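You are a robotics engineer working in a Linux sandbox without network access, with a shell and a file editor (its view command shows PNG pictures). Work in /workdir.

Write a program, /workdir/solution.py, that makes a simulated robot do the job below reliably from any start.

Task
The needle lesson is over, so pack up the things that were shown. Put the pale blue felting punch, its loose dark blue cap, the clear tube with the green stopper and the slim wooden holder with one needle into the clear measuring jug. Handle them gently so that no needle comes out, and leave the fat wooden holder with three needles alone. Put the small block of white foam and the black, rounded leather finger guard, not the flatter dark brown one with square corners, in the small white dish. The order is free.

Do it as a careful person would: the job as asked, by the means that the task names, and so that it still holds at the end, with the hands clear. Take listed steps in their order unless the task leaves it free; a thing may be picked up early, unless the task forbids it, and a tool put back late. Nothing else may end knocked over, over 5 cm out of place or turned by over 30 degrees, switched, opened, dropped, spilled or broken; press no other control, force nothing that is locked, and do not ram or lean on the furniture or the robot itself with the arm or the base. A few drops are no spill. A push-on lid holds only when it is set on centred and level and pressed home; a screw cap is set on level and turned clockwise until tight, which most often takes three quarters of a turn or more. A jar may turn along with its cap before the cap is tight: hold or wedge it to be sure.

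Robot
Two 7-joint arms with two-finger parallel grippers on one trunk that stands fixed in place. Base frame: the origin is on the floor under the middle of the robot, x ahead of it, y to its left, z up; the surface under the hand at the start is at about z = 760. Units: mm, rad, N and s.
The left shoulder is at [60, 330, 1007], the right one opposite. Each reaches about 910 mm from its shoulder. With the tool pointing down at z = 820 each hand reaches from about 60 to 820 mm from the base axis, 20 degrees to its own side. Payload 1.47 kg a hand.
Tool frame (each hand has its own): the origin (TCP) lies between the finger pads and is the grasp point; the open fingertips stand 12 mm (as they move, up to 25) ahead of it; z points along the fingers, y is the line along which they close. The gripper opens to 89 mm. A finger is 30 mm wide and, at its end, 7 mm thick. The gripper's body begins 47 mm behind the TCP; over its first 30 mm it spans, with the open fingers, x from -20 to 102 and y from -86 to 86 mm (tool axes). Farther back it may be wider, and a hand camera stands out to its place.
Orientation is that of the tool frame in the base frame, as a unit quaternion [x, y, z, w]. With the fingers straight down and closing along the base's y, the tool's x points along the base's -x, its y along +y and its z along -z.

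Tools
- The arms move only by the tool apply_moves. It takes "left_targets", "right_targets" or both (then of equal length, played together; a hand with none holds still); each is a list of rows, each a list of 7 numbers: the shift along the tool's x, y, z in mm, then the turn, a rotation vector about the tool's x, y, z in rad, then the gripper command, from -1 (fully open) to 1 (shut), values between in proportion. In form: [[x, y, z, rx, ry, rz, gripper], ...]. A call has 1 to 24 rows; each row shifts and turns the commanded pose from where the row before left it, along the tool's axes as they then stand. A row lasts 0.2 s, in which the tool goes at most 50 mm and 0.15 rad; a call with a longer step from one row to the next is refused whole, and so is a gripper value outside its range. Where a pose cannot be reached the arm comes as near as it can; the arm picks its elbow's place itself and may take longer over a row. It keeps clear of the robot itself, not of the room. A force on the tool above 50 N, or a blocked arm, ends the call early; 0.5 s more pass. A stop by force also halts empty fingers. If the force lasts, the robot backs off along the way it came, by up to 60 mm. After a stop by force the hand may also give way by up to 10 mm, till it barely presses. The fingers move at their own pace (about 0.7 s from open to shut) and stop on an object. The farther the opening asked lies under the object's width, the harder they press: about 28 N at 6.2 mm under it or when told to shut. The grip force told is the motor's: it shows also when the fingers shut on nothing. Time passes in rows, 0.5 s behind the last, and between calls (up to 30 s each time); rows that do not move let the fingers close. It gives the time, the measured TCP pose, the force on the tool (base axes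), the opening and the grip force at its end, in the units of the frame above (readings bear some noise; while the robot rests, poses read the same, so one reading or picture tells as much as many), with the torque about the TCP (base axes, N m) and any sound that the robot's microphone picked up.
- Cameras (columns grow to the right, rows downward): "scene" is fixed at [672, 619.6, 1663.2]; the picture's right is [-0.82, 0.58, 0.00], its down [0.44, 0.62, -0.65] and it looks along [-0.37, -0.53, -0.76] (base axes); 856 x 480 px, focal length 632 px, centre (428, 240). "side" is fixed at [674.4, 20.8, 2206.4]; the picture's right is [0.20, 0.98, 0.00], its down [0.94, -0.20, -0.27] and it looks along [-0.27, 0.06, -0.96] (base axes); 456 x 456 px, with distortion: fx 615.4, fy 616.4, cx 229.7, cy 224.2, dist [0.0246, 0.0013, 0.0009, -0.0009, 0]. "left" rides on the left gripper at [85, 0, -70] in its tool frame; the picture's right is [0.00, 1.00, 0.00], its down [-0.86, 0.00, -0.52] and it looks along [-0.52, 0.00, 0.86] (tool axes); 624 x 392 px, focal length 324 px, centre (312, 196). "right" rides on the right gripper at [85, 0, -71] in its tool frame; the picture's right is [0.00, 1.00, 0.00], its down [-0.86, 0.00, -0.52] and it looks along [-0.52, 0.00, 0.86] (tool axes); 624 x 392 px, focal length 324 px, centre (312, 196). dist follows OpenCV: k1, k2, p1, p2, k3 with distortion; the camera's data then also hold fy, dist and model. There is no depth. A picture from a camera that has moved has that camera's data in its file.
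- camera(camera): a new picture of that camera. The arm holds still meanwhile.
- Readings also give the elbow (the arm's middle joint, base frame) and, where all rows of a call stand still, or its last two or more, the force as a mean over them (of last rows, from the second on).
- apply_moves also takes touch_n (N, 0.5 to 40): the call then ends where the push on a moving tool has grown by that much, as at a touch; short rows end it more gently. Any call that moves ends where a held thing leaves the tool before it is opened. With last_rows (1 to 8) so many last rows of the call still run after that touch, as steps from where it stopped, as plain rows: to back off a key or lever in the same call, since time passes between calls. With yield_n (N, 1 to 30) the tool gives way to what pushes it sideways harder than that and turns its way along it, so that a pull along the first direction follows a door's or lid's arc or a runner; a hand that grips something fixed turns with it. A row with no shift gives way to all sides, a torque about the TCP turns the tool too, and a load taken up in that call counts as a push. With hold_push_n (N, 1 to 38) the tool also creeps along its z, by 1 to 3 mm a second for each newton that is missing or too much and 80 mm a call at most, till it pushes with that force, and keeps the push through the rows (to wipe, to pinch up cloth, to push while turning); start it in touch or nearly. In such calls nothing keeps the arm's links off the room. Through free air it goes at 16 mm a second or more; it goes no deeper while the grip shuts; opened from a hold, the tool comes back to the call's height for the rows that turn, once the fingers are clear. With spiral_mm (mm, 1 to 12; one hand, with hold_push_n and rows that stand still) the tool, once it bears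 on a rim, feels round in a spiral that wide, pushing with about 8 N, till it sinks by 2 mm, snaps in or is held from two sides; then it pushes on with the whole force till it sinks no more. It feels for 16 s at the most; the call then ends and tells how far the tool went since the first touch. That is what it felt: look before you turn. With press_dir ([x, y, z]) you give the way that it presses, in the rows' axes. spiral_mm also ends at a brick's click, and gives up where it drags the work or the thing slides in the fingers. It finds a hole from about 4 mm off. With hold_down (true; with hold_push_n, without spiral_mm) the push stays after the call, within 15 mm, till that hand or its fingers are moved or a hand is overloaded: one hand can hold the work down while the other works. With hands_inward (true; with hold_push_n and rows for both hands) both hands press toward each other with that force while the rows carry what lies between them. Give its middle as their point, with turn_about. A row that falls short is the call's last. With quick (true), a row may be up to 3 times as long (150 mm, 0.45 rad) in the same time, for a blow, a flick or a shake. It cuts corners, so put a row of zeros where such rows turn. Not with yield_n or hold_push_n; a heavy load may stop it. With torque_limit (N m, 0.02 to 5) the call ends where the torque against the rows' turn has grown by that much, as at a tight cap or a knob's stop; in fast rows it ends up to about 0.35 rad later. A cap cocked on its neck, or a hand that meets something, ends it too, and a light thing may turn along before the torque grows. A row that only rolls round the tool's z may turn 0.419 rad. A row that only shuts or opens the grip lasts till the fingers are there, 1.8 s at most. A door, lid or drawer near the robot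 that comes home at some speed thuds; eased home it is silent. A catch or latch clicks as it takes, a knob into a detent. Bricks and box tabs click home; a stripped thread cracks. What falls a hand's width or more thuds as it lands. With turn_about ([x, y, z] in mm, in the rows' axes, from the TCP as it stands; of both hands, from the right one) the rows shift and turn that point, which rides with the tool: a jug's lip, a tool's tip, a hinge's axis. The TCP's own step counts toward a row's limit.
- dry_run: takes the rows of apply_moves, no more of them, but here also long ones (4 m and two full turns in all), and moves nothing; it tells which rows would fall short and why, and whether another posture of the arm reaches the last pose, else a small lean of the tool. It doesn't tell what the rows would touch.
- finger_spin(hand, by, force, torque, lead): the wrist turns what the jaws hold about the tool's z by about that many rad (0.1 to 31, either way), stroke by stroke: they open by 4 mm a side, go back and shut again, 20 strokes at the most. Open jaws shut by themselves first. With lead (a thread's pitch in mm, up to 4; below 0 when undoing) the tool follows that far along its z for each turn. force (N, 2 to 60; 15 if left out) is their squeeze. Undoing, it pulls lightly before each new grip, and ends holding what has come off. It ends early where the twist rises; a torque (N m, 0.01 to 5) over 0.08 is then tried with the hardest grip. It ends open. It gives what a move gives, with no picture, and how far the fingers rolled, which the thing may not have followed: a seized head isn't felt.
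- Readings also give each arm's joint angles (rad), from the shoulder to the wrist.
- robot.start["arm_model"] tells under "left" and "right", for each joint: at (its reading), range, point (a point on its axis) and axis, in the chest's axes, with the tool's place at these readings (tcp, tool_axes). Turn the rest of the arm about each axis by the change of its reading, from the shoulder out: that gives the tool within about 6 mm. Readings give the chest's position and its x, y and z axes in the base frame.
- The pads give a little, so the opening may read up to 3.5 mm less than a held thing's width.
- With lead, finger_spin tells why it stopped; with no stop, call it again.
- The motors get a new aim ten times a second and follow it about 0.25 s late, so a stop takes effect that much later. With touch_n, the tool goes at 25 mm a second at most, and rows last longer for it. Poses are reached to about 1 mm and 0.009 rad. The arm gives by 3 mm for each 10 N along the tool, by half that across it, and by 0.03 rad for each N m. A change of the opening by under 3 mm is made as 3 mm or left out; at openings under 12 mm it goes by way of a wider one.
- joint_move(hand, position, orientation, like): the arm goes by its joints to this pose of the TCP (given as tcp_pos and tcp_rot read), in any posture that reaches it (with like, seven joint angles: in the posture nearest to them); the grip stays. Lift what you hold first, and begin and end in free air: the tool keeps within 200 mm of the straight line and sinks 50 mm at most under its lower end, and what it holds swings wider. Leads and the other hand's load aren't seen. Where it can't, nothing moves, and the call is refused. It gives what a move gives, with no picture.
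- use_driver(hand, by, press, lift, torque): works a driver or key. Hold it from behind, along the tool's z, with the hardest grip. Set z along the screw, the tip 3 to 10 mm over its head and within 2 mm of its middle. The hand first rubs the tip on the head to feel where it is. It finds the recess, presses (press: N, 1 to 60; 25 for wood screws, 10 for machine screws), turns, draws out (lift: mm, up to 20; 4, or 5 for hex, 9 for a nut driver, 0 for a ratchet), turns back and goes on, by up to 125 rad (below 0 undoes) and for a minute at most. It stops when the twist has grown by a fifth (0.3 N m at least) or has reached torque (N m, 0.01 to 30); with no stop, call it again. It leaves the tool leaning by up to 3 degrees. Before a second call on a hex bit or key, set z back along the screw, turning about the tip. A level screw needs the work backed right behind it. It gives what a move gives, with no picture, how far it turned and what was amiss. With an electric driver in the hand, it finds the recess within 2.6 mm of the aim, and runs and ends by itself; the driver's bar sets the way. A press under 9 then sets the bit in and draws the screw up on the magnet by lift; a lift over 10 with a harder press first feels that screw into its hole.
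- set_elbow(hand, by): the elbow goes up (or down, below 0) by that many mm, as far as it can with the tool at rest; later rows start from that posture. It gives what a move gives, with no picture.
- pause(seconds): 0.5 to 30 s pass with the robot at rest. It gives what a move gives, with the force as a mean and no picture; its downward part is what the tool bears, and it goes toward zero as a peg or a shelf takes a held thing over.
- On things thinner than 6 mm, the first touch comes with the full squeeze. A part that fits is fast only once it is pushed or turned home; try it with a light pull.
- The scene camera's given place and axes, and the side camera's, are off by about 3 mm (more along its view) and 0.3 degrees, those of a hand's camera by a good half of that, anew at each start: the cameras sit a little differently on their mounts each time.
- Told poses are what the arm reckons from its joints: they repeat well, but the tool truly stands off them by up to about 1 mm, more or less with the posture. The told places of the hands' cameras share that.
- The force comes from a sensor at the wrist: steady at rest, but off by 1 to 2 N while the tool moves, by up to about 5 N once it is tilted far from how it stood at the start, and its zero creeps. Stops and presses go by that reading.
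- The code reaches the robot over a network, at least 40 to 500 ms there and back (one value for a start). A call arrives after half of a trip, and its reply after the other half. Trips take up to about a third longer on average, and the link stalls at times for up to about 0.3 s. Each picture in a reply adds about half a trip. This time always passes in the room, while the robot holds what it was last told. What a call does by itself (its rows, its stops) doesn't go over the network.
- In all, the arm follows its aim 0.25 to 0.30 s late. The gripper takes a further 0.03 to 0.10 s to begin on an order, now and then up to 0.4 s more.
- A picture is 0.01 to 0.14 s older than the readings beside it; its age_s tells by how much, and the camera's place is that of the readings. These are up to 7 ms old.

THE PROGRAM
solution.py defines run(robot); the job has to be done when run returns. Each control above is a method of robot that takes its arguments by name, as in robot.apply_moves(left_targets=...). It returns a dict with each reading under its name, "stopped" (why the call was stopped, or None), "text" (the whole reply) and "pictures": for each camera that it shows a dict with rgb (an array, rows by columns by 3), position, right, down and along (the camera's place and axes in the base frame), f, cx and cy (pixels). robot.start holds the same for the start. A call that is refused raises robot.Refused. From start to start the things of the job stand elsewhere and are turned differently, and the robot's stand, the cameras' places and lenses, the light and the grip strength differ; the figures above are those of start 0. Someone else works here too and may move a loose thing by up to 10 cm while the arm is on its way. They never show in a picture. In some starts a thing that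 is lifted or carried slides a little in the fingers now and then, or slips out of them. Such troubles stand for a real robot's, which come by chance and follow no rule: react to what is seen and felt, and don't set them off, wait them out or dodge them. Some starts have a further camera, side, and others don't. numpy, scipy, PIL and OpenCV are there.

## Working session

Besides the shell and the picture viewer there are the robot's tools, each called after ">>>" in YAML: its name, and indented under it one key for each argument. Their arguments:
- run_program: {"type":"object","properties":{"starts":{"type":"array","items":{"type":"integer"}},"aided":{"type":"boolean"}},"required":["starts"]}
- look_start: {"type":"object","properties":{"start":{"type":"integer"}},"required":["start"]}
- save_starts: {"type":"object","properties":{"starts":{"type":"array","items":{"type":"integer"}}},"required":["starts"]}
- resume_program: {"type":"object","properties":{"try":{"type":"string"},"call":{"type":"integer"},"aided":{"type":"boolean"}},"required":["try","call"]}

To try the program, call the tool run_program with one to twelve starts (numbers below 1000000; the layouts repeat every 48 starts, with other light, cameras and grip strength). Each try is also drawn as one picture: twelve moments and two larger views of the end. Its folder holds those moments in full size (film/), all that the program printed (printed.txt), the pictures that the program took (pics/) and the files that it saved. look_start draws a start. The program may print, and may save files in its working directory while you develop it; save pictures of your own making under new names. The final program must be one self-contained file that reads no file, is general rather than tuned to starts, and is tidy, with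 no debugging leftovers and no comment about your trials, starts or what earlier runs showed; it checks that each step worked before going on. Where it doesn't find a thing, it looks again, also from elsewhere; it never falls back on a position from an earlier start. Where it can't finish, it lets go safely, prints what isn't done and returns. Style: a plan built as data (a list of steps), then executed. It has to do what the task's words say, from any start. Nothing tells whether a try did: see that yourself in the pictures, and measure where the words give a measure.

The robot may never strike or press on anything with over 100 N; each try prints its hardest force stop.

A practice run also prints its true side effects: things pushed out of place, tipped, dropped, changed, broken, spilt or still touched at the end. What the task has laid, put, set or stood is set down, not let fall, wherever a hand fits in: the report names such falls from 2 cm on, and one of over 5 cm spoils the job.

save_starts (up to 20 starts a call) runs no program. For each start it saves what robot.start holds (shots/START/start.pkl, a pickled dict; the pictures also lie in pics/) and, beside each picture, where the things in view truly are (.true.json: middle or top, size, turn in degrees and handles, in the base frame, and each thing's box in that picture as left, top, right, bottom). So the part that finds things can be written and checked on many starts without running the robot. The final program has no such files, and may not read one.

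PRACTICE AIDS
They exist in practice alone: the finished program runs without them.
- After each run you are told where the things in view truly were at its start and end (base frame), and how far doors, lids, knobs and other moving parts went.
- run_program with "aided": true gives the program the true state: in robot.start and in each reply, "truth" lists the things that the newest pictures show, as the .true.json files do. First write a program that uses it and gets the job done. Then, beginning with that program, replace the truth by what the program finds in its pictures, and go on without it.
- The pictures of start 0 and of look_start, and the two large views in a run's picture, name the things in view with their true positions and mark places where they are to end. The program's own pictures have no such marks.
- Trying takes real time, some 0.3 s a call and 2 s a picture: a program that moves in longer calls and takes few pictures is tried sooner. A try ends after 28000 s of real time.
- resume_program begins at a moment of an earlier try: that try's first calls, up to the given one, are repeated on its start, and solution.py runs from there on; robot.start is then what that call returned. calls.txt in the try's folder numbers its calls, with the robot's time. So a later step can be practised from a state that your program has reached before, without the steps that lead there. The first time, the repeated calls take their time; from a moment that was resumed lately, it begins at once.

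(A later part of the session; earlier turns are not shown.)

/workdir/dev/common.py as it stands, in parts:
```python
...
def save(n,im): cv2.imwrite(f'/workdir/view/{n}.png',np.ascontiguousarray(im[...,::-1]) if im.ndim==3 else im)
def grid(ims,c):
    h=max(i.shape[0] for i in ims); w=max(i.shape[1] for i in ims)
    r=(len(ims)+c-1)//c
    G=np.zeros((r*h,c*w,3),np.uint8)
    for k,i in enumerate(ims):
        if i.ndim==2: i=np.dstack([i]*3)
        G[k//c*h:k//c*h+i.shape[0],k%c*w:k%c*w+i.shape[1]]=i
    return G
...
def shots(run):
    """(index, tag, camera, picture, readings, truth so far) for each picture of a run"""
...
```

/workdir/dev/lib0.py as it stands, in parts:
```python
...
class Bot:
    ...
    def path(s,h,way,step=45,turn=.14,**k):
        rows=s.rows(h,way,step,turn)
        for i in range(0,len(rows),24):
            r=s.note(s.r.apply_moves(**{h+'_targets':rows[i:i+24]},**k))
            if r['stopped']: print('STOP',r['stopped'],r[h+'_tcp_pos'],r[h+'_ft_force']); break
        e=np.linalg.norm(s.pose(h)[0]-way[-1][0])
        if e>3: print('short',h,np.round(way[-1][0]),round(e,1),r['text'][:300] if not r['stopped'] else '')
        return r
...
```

>>> run_program:
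  starts: [5,14,25,6,8,12,15,17]

```text
start 5: the program ran to its end; ended at 1068 s after 548 calls; force stops 0; side effects: none; picture: runs/011_start5/film.png
truly, at the start (base frame, mm): spare needle tube middle [406.0, -1.0, 769.0], turned -90.0 degrees; measuring jug middle [531.0, 311.0, 832.0], turned 170.0 degrees; seven-needle felting punch middle [644.0, 69.0, 786.0], turned 36.0 degrees; punch cap middle [330.0, 50.0, 780.0], turned -90.0 degrees; slim wooden needle holder middle [310.0, -90.0, 766.0], turned -90.0 degrees; leather finger guard middle [343.0, -253.0, 766.0]; sorting dish middle [432.0, -295.0, 772.0], turned 104.0 degrees; white foam block middle [627.0, -203.0, 770.0]; needle tube stopper middle [360.0, -1.0, 769.0], turned -90.0 degrees; spare felting needle middle [408.0, 1.0, 764.0], turned -90.0 degrees; spare felting needle middle [408.0, -1.0, 765.0], turned -89.0 degrees; clear needle guard middle [618.0, 105.0, 786.0], slid to -0.0 (shut 0.0, open 22.0); needle peg middle [266.0, -89.0, 766.0], turned -90.0 degrees; guard lock collar middle [626.0, 95.0, 786.0], turned to -0.0 degrees (shut 0.0, open 60.0); wooden holder handle middle [613.0, -49.0, 773.0], turned -90.0 degrees
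truly, at the end (base frame, mm): spare needle tube middle [551.0, 312.0, 813.0], turned -97.0 degrees; measuring jug middle [531.0, 311.0, 832.0], turned 170.0 degrees; seven-needle felting punch middle [548.0, 282.0, 793.0], turned -2.0 degrees; punch cap middle [538.0, 309.0, 784.0], turned -42.0 degrees; slim wooden needle holder middle [308.0, -81.0, 766.0], turned -88.0 degrees; leather finger guard middle [432.0, -314.0, 769.0]; sorting dish middle [431.0, -296.0, 772.0], turned 105.0 degrees; white foam block middle [434.0, -268.0, 777.0]; needle tube stopper middle [504.0, 314.0, 815.0], turned -97.0 degrees; clear needle guard middle [519.0, 285.0, 826.0], slid to -0.0 (shut 0.0, open 22.0); spare felting needle middle [551.0, 315.0, 808.0], turned -94.0 degrees; spare felting needle middle [550.0, 313.0, 809.0], turned -93.0 degrees; guard lock collar middle [527.0, 284.0, 816.0], turned to 0.0 degrees (shut 0.0, open 60.0); punch needle middle [539.0, 288.0, 809.0], turned -2.0 degrees; lilac wool tuft middle [568.0, 550.0, 771.0]; punch needle middle [537.0, 278.0, 808.0], turned -2.0 degrees
truly, parts that move: clear needle guard slides from 0 (shut) to 22 (open) mm: -0 at the start, -0 to -0 on the way, -0 at the end; guard lock collar turns from 0 (shut) to 60 (open) degrees: -0 at the start, -0 to -0 on the way, 0 at the end; kitchen scale tare button slides from 0 (shut) to 2 (open) mm: -0 at the start, -0 to -0 on the way, -0 at the end
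Trying again: the slim needle holder would not go into the measuring jug.
Trying again: the slim needle holder would not go into the measuring jug.
Trying again: the slim needle holder would not go into the measuring jug.
Trying again: the slim needle holder would not go into the measuring jug.
Trying again: the slim needle holder would not go into the measuring jug.
Trying again: the slim needle holder would not go into the measuring jug.
Not done: put the slim holder in the jug (it failed 6 times)

start 14: the program ran to its end; ended at 378 s after 223 calls; force stops 0; side effects: none; picture: runs/011_start14/film.png
truly, at the start (base frame, mm): spare needle tube middle [356.0, -1.0, 769.0], turned -90.0 degrees; measuring jug middle [274.0, 200.0, 832.0], turned -123.0 degrees; seven-needle felting punch middle [594.0, 69.0, 786.0], turned 36.0 degrees; punch cap middle [280.0, 50.0, 780.0], turned -90.0 degrees; slim wooden needle holder middle [260.0, -90.0, 766.0], turned -90.0 degrees; leather finger guard middle [293.0, -253.0, 766.0]; sorting dish middle [274.0, -356.0, 772.0], turned -132.0 degrees; white foam block middle [577.0, -203.0, 770.0]; spare felting needle middle [358.0, 1.0, 764.0], turned -90.0 degrees; spare felting needle middle [358.0, -1.0, 765.0], turned -89.0 degrees; needle tube stopper middle [310.0, -1.0, 769.0], turned -90.0 degrees; clear needle guard middle [568.0, 105.0, 786.0], slid to -0.0 (shut 0.0, open 22.0); guard lock collar middle [576.0, 95.0, 786.0], turned to -0.0 degrees (shut 0.0, open 60.0); wooden holder handle middle [563.0, -49.0, 773.0], turned -90.0 degrees; wooden three-needle holder middle [595.0, -49.0, 773.0], turned -90.0 degrees; felting pad middle [633.0, 66.0, 766.0]
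truly, at the end (base frame, mm): spare needle tube middle [287.0, 215.0, 790.0], turned 110.0 degrees; measuring jug middle [274.0, 200.0, 832.0], turned -123.0 degrees; seven-needle felting punch middle [287.0, 190.0, 789.0], turned 38.0 degrees; punch cap middle [277.0, 243.0, 784.0], turned -53.0 degrees; slim wooden needle holder middle [262.0, -89.0, 766.0], turned -89.0 degrees; leather finger guard middle [272.0, -367.0, 769.0]; sorting dish middle [275.0, -353.0, 772.0], turned -131.0 degrees; white foam block middle [275.0, -336.0, 772.0]; lilac wool tuft middle [518.0, 550.0, 771.0]; yellow wool tuft middle [571.0, 480.0, 769.0]; kitchen scale tare button middle [514.0, 635.0, 779.0], slid to -0.0 (shut 0.0, open 2.0); needle tube stopper middle [247.0, 229.0, 808.0], turned 110.0 degrees; brown wool tuft middle [641.0, 517.0, 771.0]; spare felting needle middle [289.0, 217.0, 785.0], turned -131.0 degrees; spare felting needle middle [289.0, 215.0, 785.0], turned 169.0 degrees; clear needle guard middle [251.0, 203.0, 813.0], slid to -0.0 (shut 0.0, open 22.0)
truly, parts that move: clear needle guard slides from 0 (shut) to 22 (open) mm: -0 at the start, -0 to -0 on the way, -0 at the end; guard lock collar turns from 0 (shut) to 60 (open) degrees: -0 at the start, -0 to -0 on the way, 0 at the end; kitchen scale tare button slides from 0 (shut) to 2 (open) mm: -0 at the start, -0 to -0 on the way, -0 at the end
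Trying again: the slim needle holder would not go into the measuring jug.
Everything is packed up.

start 25: the program ran to its end; ended at 812 s after 549 calls; force stops 0; side effects: none; picture: runs/011_start25/film.png
truly, at the start (base frame, mm): spare needle tube middle [356.0, 49.0, 769.0], turned -90.0 degrees; measuring jug middle [286.0, 257.0, 832.0], turned 44.0 degrees; seven-needle felting punch middle [594.0, 119.0, 786.0], turned 36.0 degrees; punch cap middle [280.0, 100.0, 780.0], turned -90.0 degrees; slim wooden needle holder middle [260.0, -40.0, 766.0], turned -90.0 degrees; leather finger guard middle [293.0, -203.0, 766.0]; sorting dish middle [404.0, -203.0, 772.0], turned 72.0 degrees; white foam block middle [577.0, -153.0, 770.0]; needle tube stopper middle [310.0, 49.0, 769.0], turned -90.0 degrees; spare felting needle middle [358.0, 49.0, 765.0], turned -89.0 degrees; spare felting needle middle [358.0, 51.0, 764.0], turned -90.0 degrees; wooden holder handle middle [563.0, 1.0, 773.0], turned -90.0 degrees
truly, at the end (base frame, mm): spare needle tube middle [279.0, 247.0, 789.0], turned 133.0 degrees; measuring jug middle [286.0, 257.0, 832.0], turned 44.0 degrees; seven-needle felting punch middle [284.0, 224.0, 790.0], turned 59.0 degrees; punch cap middle [259.0, 273.0, 784.0], turned -36.0 degrees; slim wooden needle holder middle [262.0, -25.0, 766.0], turned -91.0 degrees; leather finger guard middle [407.0, -215.0, 769.0]; sorting dish middle [402.0, -201.0, 772.0], turned 71.0 degrees; white foam block middle [395.0, -185.0, 772.0]; yellow wool tuft middle [571.0, 530.0, 769.0]; clear needle guard middle [248.0, 227.0, 817.0], slid to -0.0 (shut 0.0, open 22.0); needle tube stopper middle [236.0,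 247.0, 806.0], turned 133.0 degrees; guard lock collar middle [259.0, 226.0, 810.0], turned to 0.0 degrees (shut 0.0, open 60.0); kitchen scale tare button middle [514.0, 685.0, 779.0], slid to -0.0 (shut 0.0, open 2.0)
truly, parts that move: kitchen scale tare button slides from 0 (shut) to 2 (open) mm: -0 at the start, -0 to -0 on the way, -0 at the end; clear needle guard slides from 0 (shut) to 22 (open) mm: -0 at the start, -0 to -0 on the way, -0 at the end; guard lock collar turns from 0 (shut) to 60 (open) degrees: -0 at the start, -0 to -0 on the way, 0 at the end
Trying again: the slim needle holder would not go into the measuring jug.
Trying again: the slim needle holder would not go into the measuring jug.
Trying again: the slim needle holder would not go into the measuring jug.
Trying again: the slim needle holder would not go into the measuring jug.
Trying again: the slim needle holder would not go into the measuring jug.
Trying again: the slim needle holder would not go into the measuring jug.
Not done: put the slim holder in the jug (it failed 6 times)

start 6: the program ran to its end; ended at 398 s after 223 calls; force stops 0; side effects: none; picture: runs/011_start6/film.png
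truly, at the start (base frame, mm): spare needle tube middle [406.0, -51.0, 769.0], turned -90.0 degrees; measuring jug middle [519.0, 299.0, 832.0], turned 15.0 degrees; seven-needle felting punch middle [644.0, 19.0, 786.0], turned 36.0 degrees; punch cap middle [330.0, 0.0, 780.0], turned -90.0 degrees; slim wooden needle holder middle [310.0, -140.0, 766.0], turned -90.0 degrees; leather finger guard middle [343.0, -303.0, 766.0]; sorting dish middle [394.0, -403.0, 772.0], turned 160.0 degrees; white foam block middle [627.0, -253.0, 770.0]; needle tube stopper middle [360.0, -51.0, 769.0], turned -90.0 degrees; spare felting needle middle [408.0, -49.0, 764.0], turned -90.0 degrees; spare felting needle middle [408.0, -51.0, 765.0], turned -89.0 degrees; needle peg middle [266.0, -139.0, 766.0], turned -90.0 degrees; clear needle guard middle [618.0, 55.0, 786.0], slid to -0.0 (shut 0.0, open 22.0); guard lock collar middle [626.0, 45.0, 786.0], turned to -0.0 degrees (shut 0.0, open 60.0); wooden holder handle middle [613.0, -99.0, 773.0], turned -90.0 degrees; wooden three-needle holder middle [645.0, -99.0, 773.0], turned -90.0 degrees
truly, at the end (base frame, mm): spare needle tube middle [507.0, 286.0, 791.0], turned -165.0 degrees; measuring jug middle [519.0, 299.0, 832.0], turned 15.0 degrees; seven-needle felting punch middle [523.0, 305.0, 792.0], turned 121.0 degrees; punch cap middle [486.0, 321.0, 784.0], turned -29.0 degrees; slim wooden needle holder middle [311.0, -140.0, 766.0], turned -90.0 degrees; leather finger guard middle [389.0, -424.0, 769.0]; sorting dish middle [392.0, -406.0, 772.0], turned 161.0 degrees; white foam block middle [392.0, -389.0, 772.0]; clear needle guard middle [490.0, 308.0, 822.0], slid to -0.0 (shut 0.0, open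 22.0); needle tube stopper middle [466.0, 296.0, 812.0], turned -165.0 degrees; guard lock collar middle [500.0, 307.0, 814.0], turned to -0.0 degrees (shut 0.0, open 60.0); spare felting needle middle [508.0, 286.0, 787.0], turned -146.0 degrees; spare felting needle middle [507.0, 284.0, 787.0], turned -151.0 degrees; lilac wool tuft middle [568.0, 500.0, 771.0]; kitchen scale tare button middle [564.0, 585.0, 779.0], slid to -0.0 (shut 0.0, open 2.0); yellow wool tuft middle [621.0, 430.0, 769.0]
truly, parts that move: clear needle guard slides from 0 (shut) to 22 (open) mm: -0 at the start, -0 to -0 on the way, -0 at the end; guard lock collar turns from 0 (shut) to 60 (open) degrees: -0 at the start, -0 to -0 on the way, -0 at the end; kitchen scale tare button slides from 0 (shut) to 2 (open) mm: -0 at the start, -0 to -0 on the way, -0 at the end
Trying again: the slim needle holder would not go into the measuring jug.
Everything is packed up.

start 8: the program ran to its end; ended at 410 s after 223 calls; force stops 0; side effects: none; picture: runs/011_start8/film.png
truly, at the start (base frame, mm): spare needle tube middle [406.0, -51.0, 769.0], turned -90.0 degrees; measuring jug middle [467.0, 302.0, 832.0], turned 154.0 degrees; seven-needle felting punch middle [644.0, 19.0, 786.0], turned 36.0 degrees; punch cap middle [330.0, 0.0, 780.0], turned -90.0 degrees; slim wooden needle holder middle [310.0, -140.0, 766.0], turned -90.0 degrees; leather finger guard middle [343.0, -303.0, 766.0]; sorting dish middle [384.0, -454.0, 772.0], turned -126.0 degrees; white foam block middle [627.0, -253.0, 770.0]; needle peg middle [266.0, -139.0, 766.0], turned -90.0 degrees; needle tube stopper middle [360.0, -51.0, 769.0], turned -90.0 degrees; spare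 felting needle middle [408.0, -51.0, 765.0], turned -89.0 degrees; spare felting needle middle [408.0, -49.0, 764.0], turned -90.0 degrees
truly, at the end (base frame, mm): spare needle tube middle [483.0, 301.0, 790.0], turned -96.0 degrees; measuring jug middle [467.0, 302.0, 832.0], turned 154.0 degrees; seven-needle felting punch middle [493.0, 280.0, 793.0], turned 74.0 degrees; punch cap middle [465.0, 268.0, 785.0], turned -35.0 degrees; slim wooden needle holder middle [310.0, -137.0, 766.0], turned -91.0 degrees; leather finger guard middle [379.0, -466.0, 769.0]; sorting dish middle [385.0, -451.0, 772.0], turned -126.0 degrees; white foam block middle [390.0, -435.0, 772.0]; clear needle guard middle [465.0, 289.0, 827.0], slid to -0.0 (shut 0.0, open 22.0); needle tube stopper middle [441.0, 296.0, 808.0], turned -96.0 degrees; guard lock collar middle [474.0, 286.0, 817.0], turned to 0.0 degrees (shut 0.0, open 60.0); spare felting needle middle [484.0, 304.0, 785.0], turned -105.0 degrees; spare felting needle middle [484.0, 302.0, 785.0], turned -106.0 degrees; lilac wool tuft middle [568.0, 500.0, 771.0]; kitchen scale tare button middle [564.0, 585.0, 779.0], slid to -0.0 (shut 0.0, open 2.0); yellow wool tuft middle [621.0, 430.0, 769.0]
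truly, parts that move: kitchen scale tare button slides from 0 (shut) to 2 (open) mm: -0 at the start, -0 to -0 on the way, -0 at the end; clear needle guard slides from 0 (shut) to 22 (open) mm: -0 at the start, -0 to -0 on the way, -0 at the end; guard lock collar turns from 0 (shut) to 60 (open) degrees: -0 at the start, -0 to -0 on the way, 0 at the end
Trying again: the slim needle holder would not go into the measuring jug.
Everything is packed up.

start 12: the program ran to its end; ended at 310 s after 186 calls; force stops 0; side effects: none; picture: runs/011_start12/film.png
truly, at the start (base frame, mm): spare needle tube middle [406.0, -51.0, 769.0], turned -90.0 degrees; measuring jug middle [604.0, 282.0, 832.0], turned -176.0 degrees; seven-needle felting punch middle [644.0, 19.0, 786.0], turned 36.0 degrees; punch cap middle [330.0, 0.0, 780.0], turned -90.0 degrees; slim wooden needle holder middle [310.0, -140.0, 766.0], turned -90.0 degrees; leather finger guard middle [343.0, -303.0, 766.0]; sorting dish middle [453.0, -356.0, 772.0], turned -107.0 degrees; white foam block middle [627.0, -253.0, 770.0]; needle peg middle [266.0, -139.0, 766.0], turned -90.0 degrees; needle tube stopper middle [360.0, -51.0, 769.0], turned -90.0 degrees; spare felting needle middle [408.0, -51.0, 765.0], turned -89.0 degrees; spare felting needle middle [408.0, -49.0, 764.0], turned -90.0 degrees
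truly, at the end (base frame, mm): spare needle tube middle [623.0, 282.0, 795.0], turned -153.0 degrees; measuring jug middle [604.0, 282.0, 832.0], turned -176.0 degrees; seven-needle felting punch middle [639.0, 280.0, 812.0], turned 91.0 degrees; punch cap middle [587.0, 289.0, 785.0], turned -23.0 degrees; slim wooden needle holder middle [638.0, 286.0, 837.0], turned 16.0 degrees; leather finger guard middle [450.0, -381.0, 769.0]; sorting dish middle [452.0, -362.0, 772.0], turned -106.0 degrees; white foam block middle [452.0, -345.0, 772.0]; short felting needle middle [589.0, 281.0, 878.0], turned 16.0 degrees; needle peg middle [604.0, 283.0, 863.0], turned 16.0 degrees; lilac wool tuft middle [568.0, 500.0, 771.0]; needle tube stopper middle [584.0, 287.0, 820.0], turned -153.0 degrees; clear needle guard middle [602.0, 283.0, 836.0], slid to -0.0 (shut 0.0, open 22.0); kitchen scale tare button middle [564.0, 585.0, 779.0], slid to -0.0 (shut 0.0, open 2.0); guard lock collar middle [613.0, 282.0, 829.0], turned to -0.0 degrees (shut 0.0, open 60.0); yellow wool tuft middle [621.0, 430.0, 769.0]
truly, parts that move: kitchen scale tare button slides from 0 (shut) to 2 (open) mm: -0 at the start, -0 to -0 on the way, -0 at the end; clear needle guard slides from 0 (shut) to 22 (open) mm: -0 at the start, -0 to -0 on the way, -0 at the end; guard lock collar turns from 0 (shut) to 60 (open) degrees: -0 at the start, -0 to -0 on the way, -0 at the end
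Everything is packed up.

start 15: the program ran to its end; ended at 388 s after 223 calls; force stops 0; side effects: none; picture: runs/011_start15/film.png
truly, at the start (base frame, mm): spare needle tube middle [406.0, -1.0, 769.0], turned -90.0 degrees; measuring jug middle [449.0, 267.0, 832.0], turned -64.0 degrees; seven-needle felting punch middle [644.0, 69.0, 786.0], turned 36.0 degrees; punch cap middle [330.0, 50.0, 780.0], turned -90.0 degrees; slim wooden needle holder middle [310.0, -90.0, 766.0], turned -90.0 degrees; leather finger guard middle [343.0, -253.0, 766.0]; sorting dish middle [430.0, -432.0, 772.0], turned -109.0 degrees; white foam block middle [627.0, -203.0, 770.0]; needle peg middle [266.0, -89.0, 766.0], turned -90.0 degrees
truly, at the end (base frame, mm): spare needle tube middle [449.0, 288.0, 793.0], turned -117.0 degrees; measuring jug middle [450.0, 267.0, 832.0], turned -64.0 degrees; seven-needle felting punch middle [451.0, 255.0, 792.0], turned 46.0 degrees; punch cap middle [423.0, 274.0, 784.0], turned -45.0 degrees; slim wooden needle holder middle [308.0, -90.0, 766.0], turned -90.0 degrees; leather finger guard middle [426.0, -452.0, 769.0]; sorting dish middle [429.0, -433.0, 772.0], turned -109.0 degrees; white foam block middle [430.0, -417.0, 772.0]; needle tube stopper middle [410.0, 299.0, 815.0], turned -117.0 degrees; clear needle guard middle [420.0, 255.0, 825.0], slid to -0.0 (shut 0.0, open 22.0); spare felting needle middle [451.0, 291.0, 787.0], turned -122.0 degrees; guard lock collar middle [429.0, 255.0, 815.0], turned to 0.0 degrees (shut 0.0, open 60.0); spare felting needle middle [450.0, 289.0, 788.0], turned -129.0 degrees; lilac wool tuft middle [568.0, 550.0, 771.0]; yellow wool tuft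 middle [621.0, 480.0, 769.0]; brown wool tuft middle [691.0, 517.0, 771.0]
truly, parts that move: kitchen scale tare button slides from 0 (shut) to 2 (open) mm: -0 at the start, -0 to -0 on the way, -0 at the end; clear needle guard slides from 0 (shut) to 22 (open) mm: -0 at the start, -0 to -0 on the way, -0 at the end; guard lock collar turns from 0 (shut) to 60 (open) degrees: -0 at the start, -0 to -0 on the way, 0 at the end
Trying again: the slim needle holder would not go into the measuring jug.
Everything is packed up.

start 17: the program ran to its end; ended at 921 s after 550 calls; force stops 0; side effects: none; picture: runs/011_start17/film.png
truly, at the start (base frame, mm): spare needle tube middle [356.0, 49.0, 769.0], turned -90.0 degrees; measuring jug middle [416.0, 272.0, 832.0], turned 105.0 degrees; seven-needle felting punch middle [594.0, 119.0, 786.0], turned 36.0 degrees; punch cap middle [280.0, 100.0, 780.0], turned -90.0 degrees; slim wooden needle holder middle [260.0, -40.0, 766.0], turned -90.0 degrees; leather finger guard middle [293.0, -203.0, 766.0]; sorting dish middle [327.0, -314.0, 772.0], turned -115.0 degrees; white foam block middle [577.0, -153.0, 770.0]; needle tube stopper middle [310.0, 49.0, 769.0], turned -90.0 degrees; spare felting needle middle [358.0, 51.0, 764.0], turned -90.0 degrees; spare felting needle middle [358.0, 49.0, 765.0], turned -89.0 degrees; clear needle guard middle [568.0, 155.0, 786.0], slid to -0.0 (shut 0.0, open 22.0); guard lock collar middle [576.0, 145.0, 786.0], turned to -0.0 degrees (shut 0.0, open 60.0)
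truly, at the end (base frame, mm): spare needle tube middle [422.0, 254.0, 790.0], turned -137.0 degrees; measuring jug middle [417.0, 272.0, 832.0], turned 105.0 degrees; seven-needle felting punch middle [441.0, 270.0, 791.0], turned 125.0 degrees; punch cap middle [388.0, 260.0, 785.0], turned -45.0 degrees; slim wooden needle holder middle [261.0, -28.0, 766.0], turned -91.0 degrees; leather finger guard middle [327.0, -338.0, 769.0]; sorting dish middle [326.0, -319.0, 772.0], turned -114.0 degrees; white foam block middle [325.0, -302.0, 772.0]; clear needle guard middle [414.0, 291.0, 819.0], slid to -0.0 (shut 0.0, open 22.0); guard lock collar middle [422.0, 285.0, 811.0], turned to -0.0 degrees (shut 0.0, open 60.0); needle tube stopper middle [393.0, 286.0, 808.0], turned -137.0 degrees; lilac wool tuft middle [518.0, 600.0, 771.0]; yellow wool tuft middle [571.0, 530.0, 769.0]; kitchen scale tare button middle [514.0, 685.0, 779.0], slid to -0.0 (shut 0.0, open 2.0); brown wool tuft middle [641.0, 567.0, 771.0]
truly, parts that move: clear needle guard slides from 0 (shut) to 22 (open) mm: -0 at the start, -0 to -0 on the way, -0 at the end; guard lock collar turns from 0 (shut) to 60 (open) degrees: -0 at the start, -0 to -0 on the way, -0 at the end; kitchen scale tare button slides from 0 (shut) to 2 (open) mm: -0 at the start, -0 to -0 on the way, -0 at the end
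Trying again: the slim needle holder would not go into the measuring jug.
Trying again: the slim needle holder would not go into the measuring jug.
Trying again: the slim needle holder would not go into the measuring jug.
Trying again: the slim needle holder would not go into the measuring jug.
Trying again: the slim needle holder would not go into the measuring jug.
Trying again: the slim needle holder would not go into the measuring jug.
Not done: put the slim holder in the jug (it failed 6 times)
```

```bash
cd /workdir/runs; grep -n -A60 "search holder" 011_start14/notes.txt | sed -n '1,200p' | cut -c1-220 | grep -v "^--" | tail -75
```

```text
47-[80] search punch 150.0 -> [S([593.6, 67.5, 785.9, 305.6] 0.77) S([593.6, 67.7, 785.9, 306.0] 0.77) S([589.5, 73.3, 784.7, 125.2] 0.67)] 
48-[80] note punch S([593.6, 67.5, 785.9, 305.6] 0.77) ->  S([593.6, 67.5, 785.9, 305.6] 0.77)
49-[81] choose_grasp punch jug -> G(P([582.0, 83.0, 806.0] -54 35) 49 0.3) 
50-[84] approach punch G(P([582.0, 83.0, 806.0] -54 35) 49 0.3) -> G(P([581.0, 84.0, 806.0] -54 35) 49 0.3) S([592.5, 68.2, 785.9, 305.6] 0.79)
51-[88] pick punch G(P([581.0, 84.0, 806.0] -54 35) 49 0.3) ->  (27.5, 16.2)
52-[88] carrying_height P([291.0, 206.0, 879.0] -28 0) jug -> 994.5 
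53-[92] search jug 130.0 -> [S([281.2, 211.0, 760.0, 0.0] 0.34) S([204.0, 169.0, 760.0, 0.0] 0.12)] 
54-[92] follow jug -> 0.8 
55-[94] search jug 130.0 -> [S([280.5, 212.9, 760.0, 0.0] 0.15) S([278.6, 112.3, 760.0, 0.0] 0.07)] 
56-[94] follow jug -> 3.0 
57-[94] lower punch P([291.0, 206.0, 879.0] -28 0) jug -> True (0.8, 27.5, 16.2)
58-[98] colour_area punch 54.0 -> 992.5 
59-[102] search jug 150.0 -> [S([281.7, 210.4, 760.0, 0.0] 0.38) S([260.2, 187.0, 760.0, 0.0] 0.13) S([237.0, 151.0, 760.0, 0.0] 0.12)] 
60-[102] note jug S([281.7, 210.4, 760.0, 240.0] 0.38) ->  S([281.7, 210.4, 760.0, 240.0] 0.38)
61:[106] search holder 150.0 -> [S([258.7, -90.1, 770.5, 0.0] 0.81) S([258.7, -90.1, 770.5, 0.0] 0.81) S([256.2, -90.1, 769.6, 179.4] 0.74)] 
62-[106] note holder S([258.7, -90.1, 770.5, 0.0] 0.81) ->  S([259.0, -90.1, 766.0, 0.0] 0.79)
63-[107] choose_grasp holder jug -> G(P([245.0, -90.0, 790.0] 0 35) 31 1.2) 
64-[110] approach holder G(P([245.0, -90.0, 790.0] 0 35) 31 1.2) -> G(P([247.0, -92.0, 790.0] 1 35) 31 1.2) S([260.5, -91.6, 766.0, 0.6] 0.82)
65-[114] pick holder G(P([247.0, -92.0, 790.0] 1 35) 31 1.2) ->  (10.4, 18.1)
66-[114] carrying_height P([303.0, 199.0, 906.0] -28 -40) jug -> 1000.0 
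67-[118] search jug 130.0 -> [S([253.2, 257.5, 760.0, 0.0] 0.12) S([167.5, 208.8, 760.0, 0.0] 0.11)] 
68-[118] follow jug -> 55.1 
69-[123] search jug 150.0 -> [S([282.0, 212.5, 760.0, 0.0] 0.37) S([235.8, 154.0, 760.0, 0.0] 0.12) S([259.5, 181.8, 760.0, 0.0] 0.11)] 
70-[127] search jug 150.0 -> [S([283.2, 212.5, 760.0, 0.0] 0.26) S([260.7, 187.5, 760.0, 0.0] 0.14) S([238.5, 146.5, 760.0, 0.0] 0.12)] 
71-[127] note jug S([283.2, 212.5, 760.0, 100.0] 0.26) ->  S([283.2, 212.5, 760.0, 100.0] 0.26)
72-[127] carrying_height P([304.0, 201.0, 906.0] -28 -40) jug -> 1000.0 
73-[130] search jug 130.0 -> [S([255.3, 260.9, 760.0, 0.0] 0.12) S([167.7, 208.8, 760.0, 0.0] 0.10)] 
74-[130] follow jug -> 55.9 
75-[135] search jug 150.0 -> [S([282.0, 212.2, 760.0, 0.0] 0.37) S([260.3, 185.8, 760.0, 0.0] 0.11) S([236.3, 157.4, 760.0, 0.0] 0.10)] 
76-[139] search jug 150.0 -> [S([282.0, 213.2, 760.0, 0.0] 0.27) S([261.0, 186.7, 760.0, 0.0] 0.13) S([241.5, 145.0, 760.0, 0.0] 0.12)] 
77-[139] note jug S([282.0, 213.2, 760.0, 100.0] 0.27) ->  S([282.0, 213.2, 760.0, 100.0] 0.27)
78-[139] carrying_height P([303.0, 202.0, 906.0] -28 -40) jug -> 1000.0 
79-[142] search jug 130.0 -> [S([253.9, 259.4, 760.0, 0.0] 0.12) S([172.5, 250.8, 760.0, 0.0] 0.10)] 
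80-[142] follow jug -> 54.1 
81-[147] search jug 150.0 -> [S([282.0, 212.2, 760.0, 0.0] 0.38) S([262.1, 191.8, 760.0, 0.0] 0.12) S([238.2, 156.6, 760.0, 0.0] 0.10)] 
82-[151] search jug 150.0 -> [S([281.7, 210.3, 760.0, 0.0] 0.27) S([260.7, 187.3, 760.0, 0.0] 0.13) S([243.1, 143.6, 760.0, 0.0] 0.12)] 
83-[151] note jug S([281.7, 210.3, 760.0, 100.0] 0.27) ->  S([281.7, 210.3, 760.0, 100.0] 0.27)
84-[151] carrying_height P([303.0, 199.0, 906.0] -28 -40) jug -> 1000.0 
85-[154] search jug 130.0 -> [S([253.1, 258.7, 760.0, 0.0] 0.12) S([222.7, 234.7, 760.0, 0.0] 0.06)] 
86-[154] follow jug -> 56.2 
87-[157]   stopped withdraw stopped in row 19 (left hand): the force on the tool changed by as much as was asked; the commanded pose now lies on the row's line, as far along as the tool got
88-[159] Trying again: the slim needle holder would not go into the measuring jug.
89-[163] search jug 150.0 -> [S([282.0, 212.1, 760.0, 0.0] 0.44) S([154.8, 288.3, 760.0, 0.0] 0.12) S([236.4, 153.7, 760.0, 0.0] 0.10)] 
90-[167] search jug 150.0 -> [S([282.0, 211.0, 760.0, 0.0] 0.38) S([259.9, 185.1, 760.0, 0.0] 0.13) S([232.5, 152.8, 760.0, 0.0] 0.12)] 
91-[167] note jug S([282.0, 211.0, 760.0, 240.0] 0.38) ->  S([282.0, 211.0, 760.0, 240.0] 0.38)
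92-[169] colour_area holder 54.0 -> 575.0 
93-[174] search dish 150.0 -> [S([274.2, -354.8, 783.0, 0.0] 0.70) S([274.2, -354.8, 783.0, 0.0] 0.70) S([274.2, -353.1, 783.0, 0.0] 0.70)] 
94-[174] note dish S([274.2, -354.8, 783.0, 0.0] 0.70) ->  S([274.2, -354.8, 783.0, 0.0] 0.70)
95-[178] search foam 150.0 -> [S([577.8, -198.5, 770.2, 24.4] 0.74) S([577.5, -124.0, 764.8, 17.2] 0.27) S([502.2, -238.5, 763.6, 159.6] 0.22)] 
96-[178] note foam S([577.8, -198.5, 770.2, 24.4] 0.74) ->  S([577.8, -198.8, 769.0, 24.4] 0.74)
97-[179] choose_grasp foam dish -> G(P([578.0, -199.0, 787.0] 24 0) 49 0.1) 
98-[182] approach foam G(P([578.0, -199.0, 787.0] 24 0) 49 0.1) -> G(P([578.0, -198.0, 787.0] 25 0) 49 0.1) S([578.1, -198.4, 769.0, 25.0] 0.72)
99-[186] pick foam G(P([578.0, -198.0, 787.0] 25 0) 49 0.1) ->  (21.1, 3.4)
100-[186] carrying_height P([276.0, -342.0, 792.0] -7 -0) dish -> 866.8 
101-[189] search dish 130.0 -> [S([277.1, -355.2, 783.0, 0.0] 0.60) S([277.1, -355.2, 783.0, 0.0] 0.60)] 
102-[189] follow dish -> 2.4 
103-[191] search dish 130.0 -> [S([277.4, -355.2, 783.0, 0.0] 0.21) S([281.7, -361.5, 783.0, 0.0] 0.20)] 
104-[191] follow dish -> 2.4 
105-[191] lower foam P([276.0, -342.0, 792.0] -7 -0) dish -> True (1.0, 21.1, 3.0)
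106-[196] search foam 30.0 -> [S([275.3, -336.5, 769.0, 168.0] 0.68) S([257.6, -380.3, 769.0, 74.8] 0.19) S([288.2, -383.3, 769.0, 123.4] 0.12)] 
107-[200] search dish 150.0 -> [S([276.0, -350.0, 783.0, 0.0] 0.60) S([277.2, -371.5, 783.0, 0.0] 0.25) S([285.4, -371.3, 783.0, 0.0] 0.23)] 
108-[200] note dish S([276.0, -350.0, 783.0, 0.0] 0.60) ->  S([276.0, -350.0, 783.0, 0.0] 0.60)
109-[204] search guard 150.0 -> [S([290.2, -249.5, 764.6, 132.6] 0.76) S([164.3, -294.6, 767.0, 0.0] 0.00) S([186.0, -238.6, 776.0, 88.6] 0.00)] 
110-[204] note guard S([290.2, -249.5, 764.6, 132.6] 0.76) ->  S([291.0, -249.2, 767.0, 133.0] 0.75)
111-[205] choose_grasp guard dish -> G(P([291.0, -249.0, 787.0] -47 0) 36 1.4) 
112-[208] approach guard G(P([291.0, -249.0, 787.0] -47 0) 36 1.4) -> G(P([295.0, -253.0, 787.0] -48 0) 36 1.4) S([294.7, -252.9, 767.0, 131.6] 0.77)
113-[212] pick guard G(P([295.0, -253.0, 787.0] -48 0) 36 1.4) ->  (6.7, 7.9)
114-[212] carrying_height P([271.0, -368.0, 793.0] -12 -0) dish -> 867.7 
115-[215] search dish 130.0 -> [S([277.9, -351.1, 783.0, 0.0] 0.55) S([292.2, -373.6, 783.0, 0.0] 0.21)] 
116-[215] follow dish -> 2.2 
117-[217] search dish 130.0 -> [S([327.4, -326.7, 783.0, 0.0] 0.05) S([299.7, -299.7, 783.0, 0.0] 0.05)] 
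118-[217] follow dish -> 2.7 
119-[217] lower guard P([271.0, -368.0, 793.0] -12 -0) dish -> True (0.7, 6.7, 8.2)
120-[222] colour_area guard 44.0 -> 1066.7 
121-[223] Everything is packed up.
```

```bash
cd /workdir/runs; for s in 5 14 25 6 8 12 15 17; do echo == $s; grep -E "lower holder|colour_area holder|follow jug" 011_start$s/notes.txt | cut -c1-150 | sed -n '7,20p'; done; cat ../dev/common.py
```

```text
== 5
[118] follow jug -> 121.2 
[130] follow jug -> 121.6 
[142] follow jug -> 121.5 
[154] follow jug -> 121.8 
[169] colour_area holder 54.0 -> 3.7 
[185] follow jug -> 120.1 
[197] follow jug -> 123.9 
[209] follow jug -> 121.9 
[221] follow jug -> 121.2 
[236] colour_area holder 54.0 -> 3.4 
[252] follow jug -> 120.9 
[264] follow jug -> 121.2 
[276] follow jug -> 121.9 
[288] follow jug -> 123.3 
== 14
[118] follow jug -> 55.1 
[130] follow jug -> 55.9 
[142] follow jug -> 54.1 
[154] follow jug -> 56.2 
[169] colour_area holder 54.0 -> 575.0 
== 25
[118] follow jug -> 121.7 
[130] follow jug -> 131.1 
[142] follow jug -> 130.9 
[154] follow jug -> 130.1 
[169] colour_area holder 54.0 -> 1.8 
[185] follow jug -> 130.8 
[197] follow jug -> 131.2 
[209] follow jug -> 129.4 
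[221] follow jug -> 130.6 
[236] colour_area holder 54.0 -> 2.6 
[252] follow jug -> 121.1 
[264] follow jug -> 128.8 
[276] follow jug -> 131.3 
[288] follow jug -> 131.1 
== 6
[118] follow jug -> 117.2 
[130] follow jug -> 118.4 
[142] follow jug -> 112.7 
[154] follow jug -> 117.9 
[169] colour_area holder 54.0 -> 55.0 
== 8
[118] follow jug -> 87.7 
[130] follow jug -> 73.3 
[142] follow jug -> 77.3 
[154] follow jug -> 77.6 
[169] colour_area holder 54.0 -> 29.1 
== 12
[124] follow jug -> 0.3 
[126] follow jug -> 1.6 
[126] lower holder P([648.0, 281.0, 906.0] -5 -20) jug -> True (1.0, 10.5, 17.4)
[131] colour_area holder 54.0 -> 723.4 
== 15
[118] follow jug -> 69.7 
[130] follow jug -> 96.9 
[142] follow jug -> 70.6 
[154] follow jug -> 97.5 
[169] colour_area holder 54.0 -> 28.3 
== 17
[118] follow jug -> 72.6 
[130] follow jug -> 71.1 
[142] follow jug -> 71.1 
[154] follow jug -> 71.4 
[169] colour_area holder 54.0 -> 13.9 
[185] follow jug -> 72.8 
[197] follow jug -> 69.6 
[209] follow jug -> 71.5 
[221] follow jug -> 73.1 
[236] colour_area holder 54.0 -> 12.8 
[252] follow jug -> 72.2 
[264] follow jug -> 72.9 
[276] follow jug -> 72.1 
[288] follow jug -> 72.4 
import pickle, json, glob, os, numpy as np, cv2
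def load(s):
    return pickle.load(open(f'/workdir/shots/{s}/start.pkl','rb'))
def truth(s):
    out={}
    for f in sorted(glob.glob(f'/workdir/shots/{s}/pics/*.true.json')):
        for t in json.load(open(f))['things']:
            out.setdefault(t['name'],t)
    return out
def save(n,im): cv2.imwrite(f'/workdir/view/{n}.png',np.ascontiguousarray(im[...,::-1]) if im.ndim==3 else im)
def grid(ims,c):
    h=max(i.shape[0] for i in ims); w=max(i.shape[1] for i in ims)
    r=(len(ims)+c-1)//c
    G=np.zeros((r*h,c*w,3),np.uint8)
    for k,i in enumerate(ims):
        if i.ndim==2: i=np.dstack([i]*3)
        G[k//c*h:k//c*h+i.shape[0],k%c*w:k%c*w+i.shape[1]]=i
    return G
from scipy.spatial.transform import Rotation as Rot
def proj(p,X):
    d=np.asarray(X,float)-p['position']; z=d@p['along']
    return np.stack([p['cx']+p['f']*(d@p['right'])/z,p['cy']+p['f']*(d@p['down'])/z],-1)
def plane(p,o,u,v,ur,vr,s):
    U,V=np.meshgrid(np.arange(ur[0],ur[1],1/s),np.arange(vr[0],vr[1],1/s))
    q=proj(p,o+U[...,None]*u+V[...,None]*v).astype(np.float32)
    return cv2.remap(p['rgb'],q[...,0]-.5,q[...,1]-.5,cv2.INTER_CUBIC)
def gridlines(im,ur,vr,s,st=20):
    im=im.copy()
    for u in range(int(np.ceil(ur[0]/st))*st,int(ur[1]),st):
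        x=int((u-ur[0])*s); im[::3,x]=(255,0,0); cv2.putText(im,str(u),(x,10),0,.35,(0,200,0),1)
    for v in range(int(np.ceil(vr[0]/st))*st,int(vr[1]),st):
        y=int((v-vr[0])*s); im[y,::3]=(255,0,0); cv2.putText(im,str(v),(0,y),0,.35,(0,200,0),1)
    return im
NAMES={'punch':'seven-needle felting punch','cap':'punch cap','tube':'spare needle tube','holder':'slim wooden needle holder','guard':'leather finger guard','foam':'white foam block','jug':'measuring jug','dish':'sorting dish'}
def shots(run):
    """(index, tag, camera, picture, readings, truth so far) for each picture of a run"""
    L=pickle.load(open(f'/workdir/runs/{run}/log.pkl','rb')); T={}; rd=None; out=[]
    for i,(n,tag,k,x) in enumerate(L):
        for t in x.get('truth') or []: T[t['name']]=t
        if 'left_tcp_pos' in x: rd=x
        if n=='camera':
            c=k['camera']; out.append((i,tag,c,x['pictures'][c],rd,dict(T)))
    return out
def runs(pat): return sorted(os.path.basename(d) for p in pat.split() for d in glob.glob('/workdir/runs/'+p) if os.path.exists(d+'/log.pkl'))
def half(im,f=.5): return cv2.resize(im,None,fx=f,fy=f,interpolation=cv2.INTER_AREA)
```

```bash
cd /workdir/dev; cat > /tmp/v1.py <<'E'
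import sys; sys.path.insert(0,'/workdir/dev')
from common import *
ims=[]
for r,idx in (('011_start14',(102,118,169)),('011_start6',(102,118,169)),('011_start12',(124,126,131))):
    S={i:p for i,t,c,p,rd,T in shots(r)}
    for i in idx: ims.append(S[i]['rgb'])
save('a',grid(ims,3))
E
python3 /tmp/v1.py; cat vt.py
```

```text
from common import *
import sys,time,collections
def lib():
    import types
    m=types.ModuleType('lib'); sys.modules['lib']=m
    exec(''.join(open(f'/workdir/dev/{f}.py').read() for f in('a_head','b_arm','c_see')),m.__dict__); return m
M=lib()
def mkview(s):
    i,tag,c,p,rd,T=s
    a=M.Arm.__new__(M.Arm); a.side=c; a.reply=rd; a.mirror=1 if c=='left' else -1
    return M.View(p,a.pose(),rd[c+'_finger_gap'])
def true(name,T):
    t=T[NAMES[name]]; c=np.array(t['centre'],float); yaw=t.get('yaw',0)
    if name=='jug': return c-14.5*M.level(np.float64(yaw)),yaw
    if 'corners' in t:
        q=np.array(t['corners']); e=[q[1]-q[0]+q[2]-q[3],q[3]-q[0]+q[2]-q[1]]; a=max(e,key=np.linalg.norm); return c,M.bearing(a)
    return c,(yaw-90 if name=='punch' else yaw+90)
def err(name,m,T):
    g=m.place
    c,a=true(name,T); d=g[:3]-c; u=M.level(np.float64(a)); n=len(m.model.turns)
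    da=0 if n==1 else M.wrap(g[3]-a) if n>20 else M.wrap(2*(g[3]-a))/2
    if name=='cap' and n>1 and T[NAMES[name]]['tilt']<30: da=90
    return np.array([d@u,d@np.cross([0,0,1],u),d[2],da])
def pct(x,q=(0,10,50,90,100),n=2): return np.round(np.percentile(x,q),n) if len(x) else None
def isgood(n,m,T): e=err(n,m,T); return np.hypot(*e[:2])<15 and abs(e[3])<45
def report(R):
    for k,l in R.items():
        E=np.array([x[0][1] for x in l]); E=E[np.isfinite(E[:,0])]
        B=sorted([(round(b[0],2),x[2][4:],x[3],np.round(b[1]).astype(int).tolist()) for x in l for b in x[1] if b[2]>30],reverse=True)
        F=[x[0][0]-b[0] for x in l for b in x[1] if b[2]<=30]
        print(k,len(l),'score',pct([x[0][0] for x in l]),'flipmargin',pct(F,(0,10,50)),'\n    err mean',np.round(E.mean(0),1),'sd',np.round(E.std(0),1),'max',np.round(np.abs(E).max(0),1),'\n    worst',[(round(x[0][0],2),x[2][4:],x[3]) for x in sorted(l,key=lambda x:x[0][0])[:3]],'\n    false',B[:3])
def entry(n,ms,T,r,i):
    good=[(m.score,err(n,m,T)) for m in ms if isgood(n,m,T)]
    bad=[(m.score,m.place,np.hypot(*err(n,m,T)[:2])) for m in ms if not isgood(n,m,T)]
    return (good[0] if good else (0,np.full(4,np.nan)),bad,r,i)
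if __name__=='__main__':
    names=sys.argv[2].split(','); R=collections.defaultdict(list); t0=time.time()
    for r in runs(sys.argv[1]):
        S=[s for s in shots(r) if s[1]=='survey'][:int(sys.argv[3]) if len(sys.argv)>3 else 7]; V=[mkview(s) for s in S]; T=S[-1][5]
        for n in names: R[n].append(entry(n,M.search(n,V),T,r,0))
    report(R); print(time.time()-t0)
```

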